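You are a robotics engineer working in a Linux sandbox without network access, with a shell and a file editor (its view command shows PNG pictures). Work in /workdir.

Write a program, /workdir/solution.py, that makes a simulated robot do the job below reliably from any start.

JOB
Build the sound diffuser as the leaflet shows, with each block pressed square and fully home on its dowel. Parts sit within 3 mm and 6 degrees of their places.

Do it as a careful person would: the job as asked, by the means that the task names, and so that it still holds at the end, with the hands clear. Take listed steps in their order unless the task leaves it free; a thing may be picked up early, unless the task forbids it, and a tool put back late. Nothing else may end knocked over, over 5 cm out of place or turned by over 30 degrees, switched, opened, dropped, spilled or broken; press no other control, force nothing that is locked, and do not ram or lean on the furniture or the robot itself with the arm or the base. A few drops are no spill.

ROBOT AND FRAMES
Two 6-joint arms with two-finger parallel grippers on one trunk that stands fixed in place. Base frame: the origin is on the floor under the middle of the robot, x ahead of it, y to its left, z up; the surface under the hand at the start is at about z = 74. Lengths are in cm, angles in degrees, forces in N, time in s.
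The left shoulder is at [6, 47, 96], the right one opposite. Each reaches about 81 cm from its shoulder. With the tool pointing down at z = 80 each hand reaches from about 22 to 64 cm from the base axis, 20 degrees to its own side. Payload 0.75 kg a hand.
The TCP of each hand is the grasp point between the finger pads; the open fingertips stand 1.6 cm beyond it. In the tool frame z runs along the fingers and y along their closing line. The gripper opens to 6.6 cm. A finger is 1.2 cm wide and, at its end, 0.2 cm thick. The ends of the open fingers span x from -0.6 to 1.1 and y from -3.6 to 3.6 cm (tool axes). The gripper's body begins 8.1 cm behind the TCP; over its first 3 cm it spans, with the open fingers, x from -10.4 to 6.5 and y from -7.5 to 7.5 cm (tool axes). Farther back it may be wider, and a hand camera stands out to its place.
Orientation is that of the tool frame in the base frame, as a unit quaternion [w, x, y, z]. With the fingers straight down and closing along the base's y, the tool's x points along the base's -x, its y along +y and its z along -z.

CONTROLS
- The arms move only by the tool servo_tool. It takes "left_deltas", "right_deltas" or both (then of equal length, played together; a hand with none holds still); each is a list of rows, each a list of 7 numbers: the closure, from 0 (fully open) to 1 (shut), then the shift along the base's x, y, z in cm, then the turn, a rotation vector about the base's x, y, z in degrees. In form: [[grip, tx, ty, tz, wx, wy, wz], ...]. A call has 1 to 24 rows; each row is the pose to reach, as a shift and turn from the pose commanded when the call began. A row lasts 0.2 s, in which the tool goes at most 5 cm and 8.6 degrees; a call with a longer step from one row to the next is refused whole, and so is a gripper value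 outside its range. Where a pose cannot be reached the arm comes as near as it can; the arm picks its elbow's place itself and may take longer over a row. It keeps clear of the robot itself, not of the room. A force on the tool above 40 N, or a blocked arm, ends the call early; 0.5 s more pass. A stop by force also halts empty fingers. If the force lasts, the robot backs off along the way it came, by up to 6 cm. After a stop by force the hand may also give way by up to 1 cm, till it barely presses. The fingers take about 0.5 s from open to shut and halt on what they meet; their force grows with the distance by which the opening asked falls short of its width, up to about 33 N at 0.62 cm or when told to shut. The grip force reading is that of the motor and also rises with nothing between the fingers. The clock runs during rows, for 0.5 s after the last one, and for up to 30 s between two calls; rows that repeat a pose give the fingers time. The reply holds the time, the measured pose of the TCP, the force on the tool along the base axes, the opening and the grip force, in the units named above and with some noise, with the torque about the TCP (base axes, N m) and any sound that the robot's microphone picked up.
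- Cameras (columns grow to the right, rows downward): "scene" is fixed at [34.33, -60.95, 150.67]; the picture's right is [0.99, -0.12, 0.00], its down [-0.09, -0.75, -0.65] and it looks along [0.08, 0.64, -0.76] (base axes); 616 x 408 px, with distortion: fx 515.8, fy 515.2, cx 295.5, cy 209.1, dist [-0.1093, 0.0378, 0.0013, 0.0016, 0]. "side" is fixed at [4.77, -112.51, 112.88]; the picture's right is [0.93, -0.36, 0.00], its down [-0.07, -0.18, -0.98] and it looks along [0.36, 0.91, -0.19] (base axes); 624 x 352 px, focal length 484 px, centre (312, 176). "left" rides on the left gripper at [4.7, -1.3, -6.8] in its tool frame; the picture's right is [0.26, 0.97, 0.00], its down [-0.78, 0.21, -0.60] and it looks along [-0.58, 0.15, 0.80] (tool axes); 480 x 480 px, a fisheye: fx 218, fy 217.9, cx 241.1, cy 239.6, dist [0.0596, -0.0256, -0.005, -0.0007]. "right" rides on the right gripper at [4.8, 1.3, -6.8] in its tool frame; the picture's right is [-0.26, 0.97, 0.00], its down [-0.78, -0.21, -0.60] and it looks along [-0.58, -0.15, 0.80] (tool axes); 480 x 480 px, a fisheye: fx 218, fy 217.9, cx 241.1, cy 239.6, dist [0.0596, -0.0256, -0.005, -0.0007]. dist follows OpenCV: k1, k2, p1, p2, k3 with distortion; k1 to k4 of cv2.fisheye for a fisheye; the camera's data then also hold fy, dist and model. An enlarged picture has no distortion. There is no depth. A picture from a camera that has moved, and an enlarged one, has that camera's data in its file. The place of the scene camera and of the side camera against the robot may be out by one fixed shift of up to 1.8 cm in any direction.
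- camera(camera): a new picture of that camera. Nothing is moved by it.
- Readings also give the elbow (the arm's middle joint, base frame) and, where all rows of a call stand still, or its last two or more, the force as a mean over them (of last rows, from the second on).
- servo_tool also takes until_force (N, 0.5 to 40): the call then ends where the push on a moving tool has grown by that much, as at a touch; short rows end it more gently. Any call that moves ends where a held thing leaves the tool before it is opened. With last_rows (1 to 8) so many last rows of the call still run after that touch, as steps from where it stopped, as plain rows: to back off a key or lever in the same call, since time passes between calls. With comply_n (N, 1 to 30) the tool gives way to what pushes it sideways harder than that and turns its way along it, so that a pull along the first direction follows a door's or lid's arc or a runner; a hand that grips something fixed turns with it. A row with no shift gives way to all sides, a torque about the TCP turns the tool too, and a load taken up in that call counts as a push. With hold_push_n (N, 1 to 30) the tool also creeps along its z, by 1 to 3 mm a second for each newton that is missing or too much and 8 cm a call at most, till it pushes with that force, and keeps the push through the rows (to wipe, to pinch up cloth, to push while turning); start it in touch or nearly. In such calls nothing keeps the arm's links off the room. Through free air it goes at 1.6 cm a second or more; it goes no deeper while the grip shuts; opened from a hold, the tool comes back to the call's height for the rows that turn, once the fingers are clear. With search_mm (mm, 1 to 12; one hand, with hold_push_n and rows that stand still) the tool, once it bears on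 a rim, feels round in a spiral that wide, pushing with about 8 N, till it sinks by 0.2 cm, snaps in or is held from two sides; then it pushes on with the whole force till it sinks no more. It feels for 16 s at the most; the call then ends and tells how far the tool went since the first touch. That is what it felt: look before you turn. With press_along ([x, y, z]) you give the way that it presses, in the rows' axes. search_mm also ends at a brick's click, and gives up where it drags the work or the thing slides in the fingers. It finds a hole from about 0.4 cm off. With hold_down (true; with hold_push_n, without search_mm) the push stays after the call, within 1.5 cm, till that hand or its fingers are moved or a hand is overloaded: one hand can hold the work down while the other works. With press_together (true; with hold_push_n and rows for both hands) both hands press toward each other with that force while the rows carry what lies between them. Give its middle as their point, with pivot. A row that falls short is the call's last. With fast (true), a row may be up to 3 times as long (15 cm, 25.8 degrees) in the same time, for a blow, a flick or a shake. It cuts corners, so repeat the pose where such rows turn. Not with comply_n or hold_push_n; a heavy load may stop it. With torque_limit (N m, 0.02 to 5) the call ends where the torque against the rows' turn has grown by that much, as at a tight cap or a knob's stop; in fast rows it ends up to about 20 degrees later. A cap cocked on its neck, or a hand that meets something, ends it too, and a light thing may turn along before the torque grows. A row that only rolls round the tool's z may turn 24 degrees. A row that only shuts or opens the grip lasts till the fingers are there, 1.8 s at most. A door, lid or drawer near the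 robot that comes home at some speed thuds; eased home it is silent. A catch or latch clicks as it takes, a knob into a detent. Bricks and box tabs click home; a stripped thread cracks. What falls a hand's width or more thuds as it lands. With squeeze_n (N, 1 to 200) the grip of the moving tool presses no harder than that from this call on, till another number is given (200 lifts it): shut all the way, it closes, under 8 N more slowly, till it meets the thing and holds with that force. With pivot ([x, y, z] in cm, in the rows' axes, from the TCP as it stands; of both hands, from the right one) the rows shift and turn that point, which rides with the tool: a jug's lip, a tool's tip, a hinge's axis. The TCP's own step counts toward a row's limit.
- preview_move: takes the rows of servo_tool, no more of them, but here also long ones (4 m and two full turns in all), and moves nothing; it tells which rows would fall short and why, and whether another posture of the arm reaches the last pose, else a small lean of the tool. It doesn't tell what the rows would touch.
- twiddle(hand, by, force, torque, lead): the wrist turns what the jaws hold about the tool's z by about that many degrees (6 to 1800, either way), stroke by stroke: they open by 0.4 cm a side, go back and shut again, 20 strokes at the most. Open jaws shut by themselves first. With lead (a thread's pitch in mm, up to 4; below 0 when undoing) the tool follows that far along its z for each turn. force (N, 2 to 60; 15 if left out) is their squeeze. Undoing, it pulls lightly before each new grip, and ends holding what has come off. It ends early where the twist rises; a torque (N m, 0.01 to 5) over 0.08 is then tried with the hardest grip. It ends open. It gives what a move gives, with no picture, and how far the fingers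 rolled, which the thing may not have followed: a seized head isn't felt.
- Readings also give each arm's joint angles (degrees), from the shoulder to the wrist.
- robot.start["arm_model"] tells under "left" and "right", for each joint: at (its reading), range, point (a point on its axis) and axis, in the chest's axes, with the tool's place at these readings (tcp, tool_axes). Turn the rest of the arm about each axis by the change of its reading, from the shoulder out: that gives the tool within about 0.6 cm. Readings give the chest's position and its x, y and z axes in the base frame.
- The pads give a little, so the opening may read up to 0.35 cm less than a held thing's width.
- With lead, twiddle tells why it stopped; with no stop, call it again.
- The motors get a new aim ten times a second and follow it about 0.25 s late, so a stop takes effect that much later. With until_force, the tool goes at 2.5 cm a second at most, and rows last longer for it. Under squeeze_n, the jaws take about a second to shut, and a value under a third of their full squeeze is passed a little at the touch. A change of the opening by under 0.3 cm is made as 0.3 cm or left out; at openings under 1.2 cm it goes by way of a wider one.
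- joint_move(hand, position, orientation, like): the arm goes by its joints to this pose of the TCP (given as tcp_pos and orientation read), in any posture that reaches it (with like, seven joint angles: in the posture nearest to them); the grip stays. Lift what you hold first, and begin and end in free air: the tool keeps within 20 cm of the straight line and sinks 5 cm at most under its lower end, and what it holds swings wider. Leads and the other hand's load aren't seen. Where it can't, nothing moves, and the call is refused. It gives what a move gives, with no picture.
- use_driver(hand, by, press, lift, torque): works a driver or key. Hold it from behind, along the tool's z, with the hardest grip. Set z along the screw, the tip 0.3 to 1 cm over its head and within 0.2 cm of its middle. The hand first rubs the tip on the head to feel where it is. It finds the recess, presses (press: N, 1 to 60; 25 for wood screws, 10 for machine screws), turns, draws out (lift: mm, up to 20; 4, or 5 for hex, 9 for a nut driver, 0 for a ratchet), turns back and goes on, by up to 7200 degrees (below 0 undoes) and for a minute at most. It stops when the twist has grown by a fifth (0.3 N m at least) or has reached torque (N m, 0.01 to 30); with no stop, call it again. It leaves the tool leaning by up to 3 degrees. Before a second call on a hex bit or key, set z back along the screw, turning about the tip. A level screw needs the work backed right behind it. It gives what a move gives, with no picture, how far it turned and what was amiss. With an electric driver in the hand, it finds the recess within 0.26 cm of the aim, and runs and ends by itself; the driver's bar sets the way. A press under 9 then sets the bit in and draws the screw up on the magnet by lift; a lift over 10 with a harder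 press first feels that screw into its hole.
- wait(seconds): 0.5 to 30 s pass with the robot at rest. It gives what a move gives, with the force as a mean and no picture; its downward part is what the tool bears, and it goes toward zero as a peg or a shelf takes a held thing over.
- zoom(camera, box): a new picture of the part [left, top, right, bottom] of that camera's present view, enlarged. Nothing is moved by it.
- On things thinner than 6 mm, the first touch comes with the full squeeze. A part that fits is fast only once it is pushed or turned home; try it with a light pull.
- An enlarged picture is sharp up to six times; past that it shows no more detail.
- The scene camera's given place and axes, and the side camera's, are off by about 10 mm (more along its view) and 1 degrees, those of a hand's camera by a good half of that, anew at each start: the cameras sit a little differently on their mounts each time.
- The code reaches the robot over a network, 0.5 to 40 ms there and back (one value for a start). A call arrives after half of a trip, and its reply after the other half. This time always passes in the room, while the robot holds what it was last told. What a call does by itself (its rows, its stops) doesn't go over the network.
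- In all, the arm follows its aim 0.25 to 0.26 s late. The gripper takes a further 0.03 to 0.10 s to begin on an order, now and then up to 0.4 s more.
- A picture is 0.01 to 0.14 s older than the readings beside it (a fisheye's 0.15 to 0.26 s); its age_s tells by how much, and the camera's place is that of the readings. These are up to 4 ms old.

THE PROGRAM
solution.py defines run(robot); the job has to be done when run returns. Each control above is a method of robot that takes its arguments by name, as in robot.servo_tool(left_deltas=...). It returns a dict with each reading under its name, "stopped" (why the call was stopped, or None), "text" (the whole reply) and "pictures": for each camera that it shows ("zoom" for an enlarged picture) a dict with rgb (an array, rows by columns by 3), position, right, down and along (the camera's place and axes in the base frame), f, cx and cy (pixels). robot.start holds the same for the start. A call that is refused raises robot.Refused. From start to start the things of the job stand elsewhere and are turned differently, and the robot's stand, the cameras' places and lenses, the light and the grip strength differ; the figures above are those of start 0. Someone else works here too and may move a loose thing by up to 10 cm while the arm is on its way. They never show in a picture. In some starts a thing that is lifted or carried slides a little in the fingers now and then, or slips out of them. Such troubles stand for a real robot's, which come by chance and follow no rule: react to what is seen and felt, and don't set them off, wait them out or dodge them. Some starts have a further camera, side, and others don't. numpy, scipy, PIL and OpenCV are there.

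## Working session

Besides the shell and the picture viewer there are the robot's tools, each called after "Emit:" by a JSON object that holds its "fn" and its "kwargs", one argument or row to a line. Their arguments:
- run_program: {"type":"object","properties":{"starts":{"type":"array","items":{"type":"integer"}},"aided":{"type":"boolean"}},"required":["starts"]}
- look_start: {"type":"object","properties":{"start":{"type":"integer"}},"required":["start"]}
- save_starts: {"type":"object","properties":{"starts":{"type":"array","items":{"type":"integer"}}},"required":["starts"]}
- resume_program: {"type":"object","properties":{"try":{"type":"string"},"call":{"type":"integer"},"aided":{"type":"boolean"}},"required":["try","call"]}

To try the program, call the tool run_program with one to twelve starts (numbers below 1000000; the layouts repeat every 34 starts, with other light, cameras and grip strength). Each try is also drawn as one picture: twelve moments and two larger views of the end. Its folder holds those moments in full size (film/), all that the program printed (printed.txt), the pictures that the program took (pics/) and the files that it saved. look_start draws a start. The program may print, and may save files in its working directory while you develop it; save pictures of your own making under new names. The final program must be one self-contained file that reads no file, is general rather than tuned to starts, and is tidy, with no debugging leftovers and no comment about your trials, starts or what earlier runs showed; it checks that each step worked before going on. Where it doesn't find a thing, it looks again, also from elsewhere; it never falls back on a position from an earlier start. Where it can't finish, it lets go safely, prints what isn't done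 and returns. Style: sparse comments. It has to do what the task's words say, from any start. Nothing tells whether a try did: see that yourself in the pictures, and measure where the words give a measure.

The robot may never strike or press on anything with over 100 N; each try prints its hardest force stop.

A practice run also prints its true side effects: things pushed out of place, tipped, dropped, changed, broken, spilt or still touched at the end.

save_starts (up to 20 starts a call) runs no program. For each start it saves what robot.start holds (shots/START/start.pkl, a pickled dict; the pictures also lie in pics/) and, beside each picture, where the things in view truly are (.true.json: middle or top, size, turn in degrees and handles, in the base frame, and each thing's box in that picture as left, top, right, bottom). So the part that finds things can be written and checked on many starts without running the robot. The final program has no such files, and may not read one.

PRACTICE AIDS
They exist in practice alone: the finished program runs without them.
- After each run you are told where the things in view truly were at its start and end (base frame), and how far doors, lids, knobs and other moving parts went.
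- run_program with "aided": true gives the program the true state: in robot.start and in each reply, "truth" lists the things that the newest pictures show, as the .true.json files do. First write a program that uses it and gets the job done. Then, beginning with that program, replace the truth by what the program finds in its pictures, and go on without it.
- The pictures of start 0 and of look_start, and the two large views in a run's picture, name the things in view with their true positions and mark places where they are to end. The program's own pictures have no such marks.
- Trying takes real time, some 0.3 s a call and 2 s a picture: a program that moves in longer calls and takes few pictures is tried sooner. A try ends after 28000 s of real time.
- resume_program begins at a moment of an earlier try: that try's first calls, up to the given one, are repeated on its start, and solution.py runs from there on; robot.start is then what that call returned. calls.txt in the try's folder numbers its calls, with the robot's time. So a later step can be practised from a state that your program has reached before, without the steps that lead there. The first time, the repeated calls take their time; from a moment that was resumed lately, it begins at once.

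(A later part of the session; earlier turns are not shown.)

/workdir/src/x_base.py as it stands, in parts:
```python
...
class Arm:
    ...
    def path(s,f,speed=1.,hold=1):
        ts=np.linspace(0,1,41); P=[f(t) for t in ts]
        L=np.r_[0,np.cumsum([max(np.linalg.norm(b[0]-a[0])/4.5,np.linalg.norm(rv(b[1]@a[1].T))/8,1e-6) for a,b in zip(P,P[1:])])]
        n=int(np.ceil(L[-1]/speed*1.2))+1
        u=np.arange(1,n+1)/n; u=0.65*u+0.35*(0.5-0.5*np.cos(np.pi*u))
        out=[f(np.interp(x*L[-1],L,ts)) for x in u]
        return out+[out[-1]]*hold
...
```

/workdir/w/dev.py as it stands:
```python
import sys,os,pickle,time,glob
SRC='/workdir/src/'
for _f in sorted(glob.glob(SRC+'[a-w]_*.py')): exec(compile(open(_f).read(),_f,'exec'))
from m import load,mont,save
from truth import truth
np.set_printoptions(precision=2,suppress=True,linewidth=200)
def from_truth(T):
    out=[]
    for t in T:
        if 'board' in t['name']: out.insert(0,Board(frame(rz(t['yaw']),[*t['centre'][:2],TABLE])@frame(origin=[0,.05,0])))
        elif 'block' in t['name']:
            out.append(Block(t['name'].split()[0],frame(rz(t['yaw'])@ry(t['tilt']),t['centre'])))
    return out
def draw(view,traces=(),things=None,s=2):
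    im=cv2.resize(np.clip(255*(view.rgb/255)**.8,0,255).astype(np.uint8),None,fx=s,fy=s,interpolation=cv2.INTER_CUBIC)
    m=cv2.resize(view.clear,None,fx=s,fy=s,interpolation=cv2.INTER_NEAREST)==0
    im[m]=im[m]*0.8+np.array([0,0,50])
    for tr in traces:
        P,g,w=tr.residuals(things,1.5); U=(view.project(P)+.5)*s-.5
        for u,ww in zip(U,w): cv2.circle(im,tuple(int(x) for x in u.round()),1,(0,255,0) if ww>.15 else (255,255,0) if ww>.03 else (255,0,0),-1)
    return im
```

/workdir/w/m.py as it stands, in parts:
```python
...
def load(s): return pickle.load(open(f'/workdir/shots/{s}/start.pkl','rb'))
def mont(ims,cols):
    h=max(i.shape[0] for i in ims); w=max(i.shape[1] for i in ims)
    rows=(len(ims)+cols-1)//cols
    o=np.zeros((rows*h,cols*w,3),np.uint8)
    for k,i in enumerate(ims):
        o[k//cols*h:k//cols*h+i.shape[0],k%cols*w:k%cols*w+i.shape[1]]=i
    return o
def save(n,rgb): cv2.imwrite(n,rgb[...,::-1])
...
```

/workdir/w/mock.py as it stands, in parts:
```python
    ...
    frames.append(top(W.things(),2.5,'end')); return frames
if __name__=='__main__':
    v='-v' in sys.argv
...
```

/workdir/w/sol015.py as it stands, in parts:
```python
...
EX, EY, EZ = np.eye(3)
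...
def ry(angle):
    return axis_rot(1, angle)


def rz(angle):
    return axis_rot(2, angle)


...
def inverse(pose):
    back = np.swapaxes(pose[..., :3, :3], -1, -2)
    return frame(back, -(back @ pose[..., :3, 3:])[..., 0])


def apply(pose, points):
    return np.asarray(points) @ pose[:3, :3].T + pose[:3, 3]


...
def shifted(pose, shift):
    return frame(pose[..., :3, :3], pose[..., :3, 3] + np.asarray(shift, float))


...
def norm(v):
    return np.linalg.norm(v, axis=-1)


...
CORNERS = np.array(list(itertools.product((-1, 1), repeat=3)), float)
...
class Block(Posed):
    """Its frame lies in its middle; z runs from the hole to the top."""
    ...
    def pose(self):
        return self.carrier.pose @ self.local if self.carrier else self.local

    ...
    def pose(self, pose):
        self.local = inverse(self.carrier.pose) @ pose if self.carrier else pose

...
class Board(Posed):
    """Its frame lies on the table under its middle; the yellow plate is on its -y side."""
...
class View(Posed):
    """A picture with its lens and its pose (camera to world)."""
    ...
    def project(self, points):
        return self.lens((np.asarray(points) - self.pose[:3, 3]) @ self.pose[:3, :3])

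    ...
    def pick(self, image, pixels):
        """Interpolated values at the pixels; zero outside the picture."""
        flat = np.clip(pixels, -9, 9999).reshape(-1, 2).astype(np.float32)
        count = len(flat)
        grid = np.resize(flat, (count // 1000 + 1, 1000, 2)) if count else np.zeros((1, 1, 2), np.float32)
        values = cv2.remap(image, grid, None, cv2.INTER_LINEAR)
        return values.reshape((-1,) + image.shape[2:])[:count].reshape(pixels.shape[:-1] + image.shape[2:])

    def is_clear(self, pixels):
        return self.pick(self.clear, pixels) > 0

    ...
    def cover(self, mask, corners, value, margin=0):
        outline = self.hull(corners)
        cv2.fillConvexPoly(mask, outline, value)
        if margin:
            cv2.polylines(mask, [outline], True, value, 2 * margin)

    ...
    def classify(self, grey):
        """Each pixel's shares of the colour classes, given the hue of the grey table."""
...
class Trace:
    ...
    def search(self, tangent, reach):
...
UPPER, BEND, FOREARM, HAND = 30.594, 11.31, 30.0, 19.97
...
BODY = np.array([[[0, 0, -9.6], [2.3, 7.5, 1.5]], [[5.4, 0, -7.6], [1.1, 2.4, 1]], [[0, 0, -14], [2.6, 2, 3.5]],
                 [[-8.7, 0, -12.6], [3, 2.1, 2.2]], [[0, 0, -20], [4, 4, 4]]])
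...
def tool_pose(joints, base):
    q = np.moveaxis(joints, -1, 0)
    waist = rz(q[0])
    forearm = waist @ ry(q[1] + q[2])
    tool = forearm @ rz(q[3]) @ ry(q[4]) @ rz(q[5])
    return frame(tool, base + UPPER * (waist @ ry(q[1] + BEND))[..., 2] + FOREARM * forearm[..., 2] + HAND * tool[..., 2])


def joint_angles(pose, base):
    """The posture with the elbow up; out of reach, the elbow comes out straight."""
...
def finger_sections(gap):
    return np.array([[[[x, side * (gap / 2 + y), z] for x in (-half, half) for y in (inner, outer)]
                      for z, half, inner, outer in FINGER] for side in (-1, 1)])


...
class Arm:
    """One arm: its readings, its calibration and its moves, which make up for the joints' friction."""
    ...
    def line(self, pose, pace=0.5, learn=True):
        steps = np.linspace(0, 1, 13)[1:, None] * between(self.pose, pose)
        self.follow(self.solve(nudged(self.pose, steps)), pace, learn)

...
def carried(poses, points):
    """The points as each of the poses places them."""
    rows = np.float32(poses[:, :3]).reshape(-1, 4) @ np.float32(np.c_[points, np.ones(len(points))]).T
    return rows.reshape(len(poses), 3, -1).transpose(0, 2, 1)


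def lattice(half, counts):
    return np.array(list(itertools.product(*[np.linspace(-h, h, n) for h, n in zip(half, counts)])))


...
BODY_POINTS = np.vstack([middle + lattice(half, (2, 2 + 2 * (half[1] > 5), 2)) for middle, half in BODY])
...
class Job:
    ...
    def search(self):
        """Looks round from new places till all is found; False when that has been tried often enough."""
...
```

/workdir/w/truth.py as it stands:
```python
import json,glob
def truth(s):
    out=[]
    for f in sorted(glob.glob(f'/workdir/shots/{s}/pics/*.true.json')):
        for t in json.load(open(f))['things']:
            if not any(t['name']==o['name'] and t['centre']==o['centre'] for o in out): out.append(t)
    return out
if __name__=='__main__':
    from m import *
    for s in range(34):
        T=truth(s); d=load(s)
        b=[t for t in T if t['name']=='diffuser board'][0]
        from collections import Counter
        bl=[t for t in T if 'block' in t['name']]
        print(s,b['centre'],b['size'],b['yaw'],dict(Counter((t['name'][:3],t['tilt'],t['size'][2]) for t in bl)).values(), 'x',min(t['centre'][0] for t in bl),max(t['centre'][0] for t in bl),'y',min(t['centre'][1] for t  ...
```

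```bash
cd /workdir/w; cat > body.py <<'E'
from dev import *
from m import plot
import re,collections
D=pickle.load(open('/workdir/runs/017_start0/body.pkl','rb'))
C=collections.Counter(); hit=[]; free=[]
for side,poses,t in D:
    m=re.search(r'\(row (\d+): (.*?); short by ([\d.]+) cm and ([\d.]+)',t)
    C[(m[2],int(m[1])>10) if m else t[:40]]+=1
    if m and 'body' in m[2] and int(m[1])>10:
        p=shifted(poses[int(m[1])-1],[float(m[3]),0,0]); hit.append((side,p)); free+=[(side,x) for x in poses[9:int(m[1])-1]]
    elif not m: free+=[(side,x) for x in poses[9:]]
print(C)
pickle.dump((hit,free),open('body.pkl','wb'))
for side,p in sorted(hit,key=lambda h:abs(h[1][1,3]))[::2]:
    base=np.array([6,47*(1 if side=='left' else -1),96.]); q=joint_angles(p,base)
    pts=apply(p,BODY_POINTS); k=pts[:,0].argmin()
    el=base+UPPER*(rz(q[0])@ry(q[1]+BEND))[:,2]
    print(side[0],'tcp',p[:3,3].round(),'wrist',(p[:3,3]-HAND*p[:3,2]).round(1),'minx',pts[k].round(1),BODY_POINTS[k],q.round())
E
python3 body.py
```

```text
Counter({'every row is in reach': 259, ("the arm would meet the robot's body", True): 37, ('joint 6 at its end (1 is at the shoulder)', False): 33, ('the arm would meet the other arm', False): 4, ('joint 5 at its end (1 is at the shoulder)', False): 2, ('joint 2 at its end (1 is at the shoulder)', False): 2, ('the arm is stretched', False): 2, ('joint 2, 6 at its end (1 is at the shoulder)', False): 1})
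r tcp [23. -0. 80.] wrist [18.9  5.4 98.8] minx [ 13.2   8.9 100.7] [  4.   4. -24.] [ 76.  49.  65. -16.  80.  64.]
r tcp [27. -4. 80.] wrist [19.1  6.5 95.1] minx [13.   9.8 94.9] [ -4.   4. -24.] [ 76.  55.  60. -31.  93. -31.]
r tcp [25. -5. 79.] wrist [20.9 -3.7 98.8] minx [ 14.6  -4.2 101.7] [  4.   4. -24.] [ 71.  35.  93. -15.  54.  27.]
r tcp [24. -6. 78.] wrist [ 25.1 -10.   97.7] minx [16.6 -6.1 87.1] [ 2.3 -7.5 -8.1] [ 63.  30. 105.  15.  38. 137.]
l tcp [22.  8. 77.] wrist [20.9  8.2 96.9] minx [14.9  7.5 85. ] [ 6.5 -2.4 -8.6] [-69.  31. 105.   6.  42. -58.]
l tcp [27.  8. 76.] wrist [22.  10.3 95.6] minx [15.2  1.  89.7] [-11.7  -2.1 -14.8] [-66.  31. 109.  20.  30.  40.]
r tcp [ 24. -10.  77.] wrist [ 24.5 -10.7  96.8] minx [ 16.8 -12.4  85. ] [ 2.3 -7.5 -8.1] [ 63.  31. 107.   2.  42. 120.]
r tcp [ 25. -10.  79.] wrist [ 16.1 -15.2  96.3] minx [  9.9 -18.2  97.1] [  4.  -4. -24.] [ 72.  22. 124. -62.  22. 148.]
r tcp [ 23. -13.  80.] wrist [ 26.1 -19.   98.7] minx [ 16.5 -16.2  88.6] [-2.3 -7.5 -8.1] [ 54.  20. 122.  34.  34. 128.]
r tcp [ 27. -17.  77.] wrist [ 21.9 -20.7  96.2] minx [ 16.8 -16.7  86.3] [ -2.3   7.5 -11.1] [ 59.  20. 130. -27.  16.  -6.]
r tcp [ 24. -19.  79.] wrist [26.2 -5.6 93.8] minx [ 16.9 -12.   85.2] [-2.3  7.5 -8.1] [ 64.  41.  92. -10.  87. -30.]
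r tcp [ 23. -20.  80.] wrist [ 27.1 -35.5  92.3] minx [ 16.9 -27.1  87.1] [ 2.3 -7.5 -8.1] [ 29.  22. 144.  92.  52.  18.]
l tcp [26. 21. 76.] wrist [24.  37.8 85.9] minx [17.5 30.1 79.8] [  2.3   7.5 -11.1] [ -27.   38.  148. -128.   64.   38.]
l tcp [31. 21. 80.] wrist [16.9 21.8 94. ] minx [10.2 20.7 92.9] [ -4.  -4. -24.] [-67.  21. 137.  91.  40. -26.]
r tcp [ 26. -27.  76.] wrist [ 25.1 -14.   91.7] minx [ 17.7 -20.3  84.9] [  2.3  -7.5 -11.1] [ 60.  35. 113. -23.  67. 142.]
l tcp [24. 28. 76.] wrist [24.4 27.9 96. ] minx [16.7 29.6 87.1] [  2.3   7.5 -11.1] [ -46.   16.  139.   -1.   24. -106.]
r tcp [ 29. -30.  79.] wrist [ 18.7 -26.3  96. ] minx [ 12.5 -23.3  96.5] [ -4.   4. -24.] [ 58.  14. 144. -66.  34.  11.]
l tcp [23. 32. 76.] wrist [27.  33.7 95.9] minx [17.  32.8 85.8] [ 2.3 -7.5 -8.1] [-32.  14. 143. -19.  31.  58.]
l tcp [23. 45. 78.] wrist [27.6 60.9 89.1] minx [17.5 51.8 84.7] [ 2.3 -7.5 -8.1] [ 33.  31. 139. -38.  63. 135.]
```

```bash
cd /workdir/w; cat > body2.py <<'E'
from dev import *
hit,free=pickle.load(open('body.pkl','rb'))
H=np.array([p for _,p in hit]); F=np.array([p for _,p in free])
pts=np.vstack([m+lattice(h,(3,5,3)) for m,h in BODY])
def dist(P,X,Z,pts=pts):
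    w=carried(P,pts); a,b=w[...,0]-X,w[...,2]-Z
    return np.where((a<0)&(b<0),np.maximum(a,b),np.hypot(np.maximum(a,0),np.maximum(b,0))).min(1)
for X in (15,16,17):
  for Z in (84,86,87,88,90):
    h,f=dist(H,X,Z),dist(F,X,Z); print(X,Z,'hit',np.percentile(h,[0,25,50,75,90,100]),'free',np.percentile(f,[0,.2,1]),(f<h.max()).mean().round(2))
h=dist(H,16,87,BODY_POINTS); print(np.sort(h))
for k in np.argsort(-dist(H,16,87))[:6]:
    p=H[k]; print(hit[k][0],p[:3,3],p[:3,3]-HAND*p[:3,2],p[:3,0],dist(H,16,87)[k])
E
python3 body2.py
```

```text
15 84 hit [-0.95  0.65  1.74  2.39  2.8   4.84] free [-0.95  0.35  1.57] 0.05
15 86 hit [-1.23 -0.05  1.24  2.03  2.5   3.  ] free [-1.65 -1.26  0.2 ] 0.04
15 87 hit [-1.52 -0.08  1.22  1.79  2.26  2.68] free [-2.65 -1.84 -0.18] 0.04
15 88 hit [-1.52 -0.09  0.84  1.73  2.17  2.68] free [-3.65 -2.4  -0.92] 0.05
15 90 hit [-3.45 -0.29  0.55  1.73  2.17  2.68] free [-5.65 -3.88 -1.62] 0.06
16 84 hit [-0.95  0.23  0.83  1.52  2.16  4.64] free [-0.95  0.12  1.14] 0.07
16 86 hit [-2.02 -0.63  0.28  1.03  1.57  2.66] free [-2.12 -1.6  -0.15] 0.05
16 87 hit [-2.23 -1.05  0.23  0.87  1.43  1.68] free [-2.65 -2.26 -0.8 ] 0.04
16 88 hit [-2.52 -1.08  0.05  0.77  1.17  1.68] free [-3.65 -2.84 -1.18] 0.04
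16 90 hit [-3.47 -1.09 -0.45  0.73  1.17  1.68] free [-5.65 -3.91 -2.15] 0.05
17 84 hit [-1.53 -0.53  0.24  0.9   1.92  4.39] free [-1.65 -0.57  0.38] 0.07
17 86 hit [-2.95 -1.35 -0.48  0.11  0.57  2.62] free [-2.95 -1.65 -0.49] 0.06
17 87 hit [-3.02 -1.63 -0.77  0.03  0.57  1.62] free [-3.12 -2.6  -1.15] 0.05
17 88 hit [-3.23 -2.05 -0.77 -0.15  0.43  0.68] free [-3.65 -3.26 -1.8 ] 0.04
17 90 hit [-3.52 -2.09 -1.24 -0.27  0.17  0.68] free [-5.65 -4.4  -2.92] 0.05
[-2.23 -2.02 -1.32 -1.31 -1.2  -1.1  -1.08 -1.05 -1.04 -0.87 -0.62 -0.52 -0.45 -0.45 -0.31  0.01  0.18  0.22  0.3   0.4   0.45  0.56  0.59  0.74  0.77  0.81  0.86  0.87  0.9   1.03  1.11  1.39  1.39
  1.49  1.5   1.68  1.68]
right [ 22.9  -12.79  80.01] [ 26.07 -19.02  98.72] [0.23 0.94 0.27] 1.6811564
right [ 26.   -26.52  76.12] [ 25.08 -14.02  91.67] [-0.37  0.71 -0.59] 1.6793175
left [23.2  44.89 77.89] [27.59 60.85 89.06] [-0.48  0.59 -0.65] 1.5021152
left [26.5  20.57 76.15] [24.03 37.8  85.94] [-0.47 -0.49  0.74] 1.4937439
left [25.6  20.27 76.65] [24.52  2.93 86.51] [-0.51 -0.4  -0.76] 1.3943367
left [22.8  18.11 81.44] [ 22.17  21.71 101.07] [-0.31 -0.94  0.16] 1.3928825
```

```bash
cd /workdir/w; cat > rep.py <<'E'
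from dev import *
import json
def looks(run): return {l['n']:l for l in pickle.load(open(f'/workdir/runs/{run}/looks.pkl','rb'))}
def pic(run,call,side):
    f=f'/workdir/runs/{run}/pics/{call:03d}_{side}'
    d=json.load(open(f+'.json')); d['rgb']=cv2.imread(f+'.png')[...,::-1].copy(); return d
def view_of(run,l):
    v=View(pic(run,l.get('shot',l['call']),l['side'])); v.pose=l['pose']; v.classify(l['grey']); return v
E
ls ../runs/015_start0/pics | sed -n 7,16p; cat ../runs/015_start0/pics/$(ls ../runs/015_start0/pics | sed -n 9p) | head -c 600; echo; sed -n 1,12p ../runs/015_start0/calls.txt
```

```text
000_side.json
000_side.png
006_right.json
006_right.png
007_zoom.json
007_zoom.png
009_zoom.json
009_zoom.png
010_zoom.json
010_zoom.png
{"position": [46.3, -6.78, 107.63], "right": [0.9169, -0.3844, 0.1078], "down": [-0.3946, -0.8317, 0.3905], "along": [-0.0606, -0.4006, -0.9143], "f": 218.0, "cx": 241.1, "cy": 239.6, "fy": 217.9, "dist": [0.0596, -0.0256, -0.005, -0.0007], "model": "fisheye", "age_s": 0.202}
1 1.3 s joint_move
2 2.0 s joint_move
3 5.4 s servo_tool
4 10.1 s servo_tool
5 10.1 s camera
6 10.9 s zoom
7 10.9 s zoom
8 10.9 s zoom
9 10.9 s zoom
10 13.3 s servo_tool
11 13.3 s camera
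12 13.7 s zoom
```

```bash
cd /workdir/w; cat > rep.py <<'E'
from dev import *
import json
def looks(run):
    L=pickle.load(open(f'/workdir/runs/{run}/looks.pkl','rb'))
    files=[f for f in sorted(glob.glob(f'/workdir/runs/{run}/pics/*.png'),key=lambda f:int(os.path.basename(f).split('_')[0])) if ('_left' in f or '_right' in f) and '/000_' not in f]
    for l,f in zip(L,files): l['file']=f; assert l['side'] in f
    return {l['n']:l for l in L}
def pic(f):
    d=json.load(open(f[:-3]+'json')); d['rgb']=cv2.imread(f)[...,::-1].copy(); return d
def masked(v,l,margin=5):
    a=Arm.__new__(Arm); sg=1 if l['side']=='right' else -1
    tool=tool_pose(l['joints']+l['error'][:6],np.array([6,-47*sg,96.])+l['error'][6:9])
    v.pose=inverse(tool)@l['pose']
    pieces=[np.vstack(p) for f in finger_sections(l['gap']) for p in zip(f,f[1:])]
    for p in pieces+[BODY[0,0]+CORNERS*BODY[0,1]*[1,.2,1]+y*EY for y in range(-6,7,3)]: v.cover(v.clear,p,0,margin)
    v.pose=l['pose']; return v
def view_of(l):
    v=masked(View(pic(l['file'])),l); v.classify(l['grey']); return v
def things_of(l):
    B=Board(l['board']); out=[B]
    for k,p,c,t,h,held in l['blocks']:
        if not held: out.append(Block(k,p))
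    return out
if __name__=='__main__':
    L=looks(sys.argv[1]); x,y=np.meshgrid(np.arange(95,15,-.125),np.arange(80,-80,-.125),indexing='ij'); P=np.stack([x,y,0*x+74],-1)
    best=np.full(x.shape,1e9); im=np.zeros(x.shape+(3,))
    for n in range(1,15):
        v=view_of(L[n]); px=v.project(P); d=np.where(v.is_clear(px),norm(P-v.pose[:3,3]),1e9); m=d<best; im[m]=v.pick(v.rgb,px)[m]; best=np.minimum(best,d)
    im=np.uint8(255*(im/255)**.7).copy()
    for X in range(20,95,10): cv2.line(im,(0,(95-X)*8),(1280,(95-X)*8),(255,255,255)); cv2.putText(im,str(X),(2,(95-X)*8-2),0,.4,(255,255,0))
    for Y in range(-70,80,10): cv2.line(im,((80-Y)*8,0),((80-Y)*8,640),(255,255,255)); cv2.putText(im,str(Y),((80-Y)*8+2,12),0,.4,(255,255,0))
    save('a.png',im)
E
python3 rep.py 015_start0
```

```text
(no output)
```

View /workdir/w/a.png

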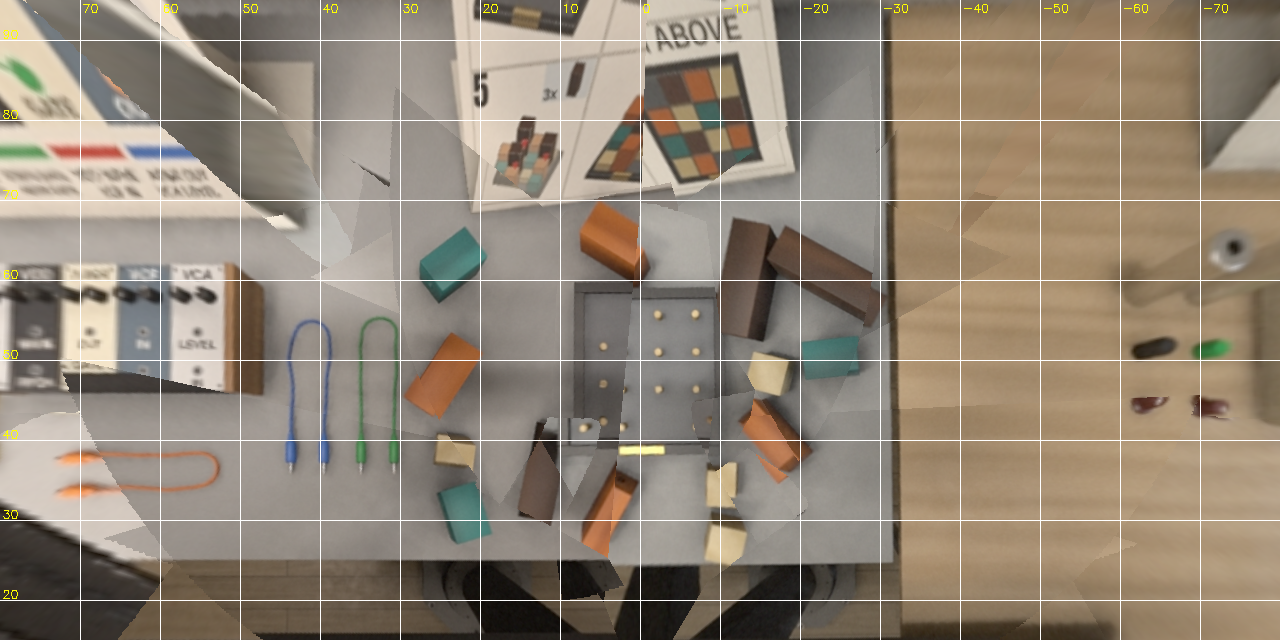

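```bash
cd /workdir; for s in 1 8; do grep -E 'board\(' runs/015_start$s/out.txt | awk '{printf "%s:%s ", $2, substr($0,index($0,"board(")+6,22)}' | sed 's/,74.0)/=/g' | tr -s ' ' | cut -c1-900; echo; done; cd w; python3 -c "
from dev import *
ims=[cv2.imread('/workdir/runs/015_start1/v%03d.jpg'%n)[20:460,20:460,::-1] for n in (101,33,162,163,178,179)]
save('a.png',mont(ims,3))"
```

```text
v033:53.8,-11.3=0.5 v066:53.9,-11.3=0.5 v067:53.9,-11.3=0.6 v100:43.3,-32.9=0.4 te v101:43.3,-32.9=0.1 te v102:43.3,-32.9=0.4 te v152:43.7,-35.3=0.6 v153:43.7,-35.4=0.6 v155:43.7,-35.4=0.5 v156:43.7,-35.4=0.3 v157:43.7,-35.4=0.3 v170:43.7,-35.3=0.5 br v171:49.1,-21.9=0.6 br v172:49.1,-21.9=0.1 br v173:49.1,-21.9=0.1 v174:49.1,-21.9=0.1 te v189:43.6,-35.4=0.5 v190:43.6,-35.4=0.5 v191:43.6,-35.4=0.5 v221:42.9,-35.9=0.6 v222:42.9,-35.9=0.6 v226:42.8,-35.9=0.4 v227:42.9,-35.9=0.3 v228:42.9,-35.9=0.5 br v229:42.9,-35.9=0.5 br v231:42.9,-35.9=0.6 v232:42.9,-35.9=0.5 v234:42.9,-35.9=0.6 v236:42.9,-35.9=0.6 v238:42.9,-35.9=0.6 

v023:56.2,-0.9=0.6 v187:46.8,24.4=0.5 v188:46.7,24.3=0.6 v198:46.8,24.4=0.6 v254:46.8,24.4,74.1)0.1 cre 
```

View /workdir/w/a.png

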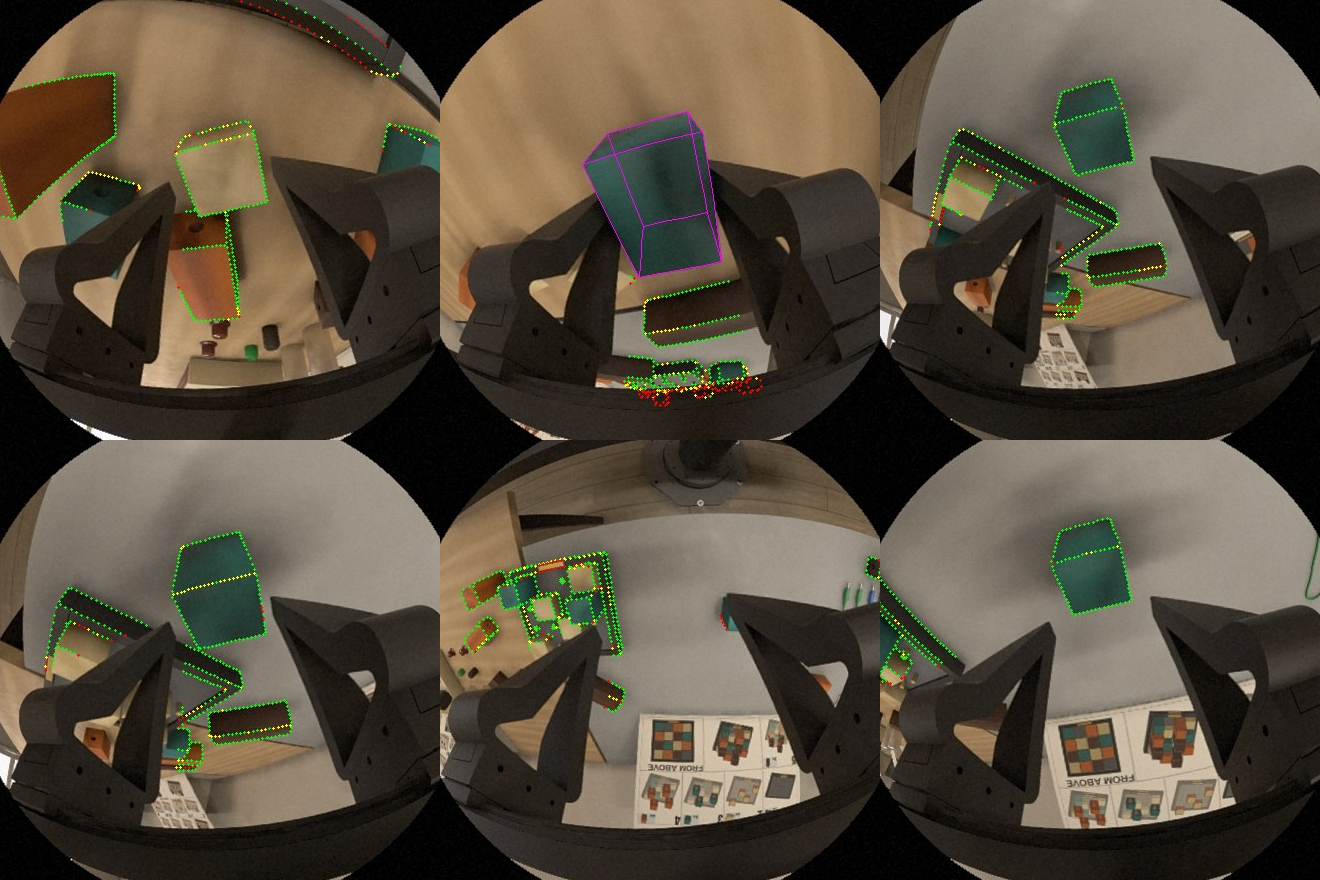

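```bash
cd /workdir/w; python3 -c "
from rep import *
L=looks('015_start1')
ims=[draw(view_of(L[n]),s=1) for n in (33,171,108)]
save('a.png',mont(ims,3))
for n in (33,171,108):
    v=view_of(L[n]); l=L[n]; print(l['side'],l['error'][9:],l['gap'])
"
```

```text
right [-0.37 -0.12 -1.26 -0.2  -0.05 -0.02] 3.9
right [-0.32 -0.14 -1.38 -0.16 -0.04 -0.02] 5.0
left [-0.22 -0.05  0.37 -0.81 -0.24 -0.02] 5.02
```

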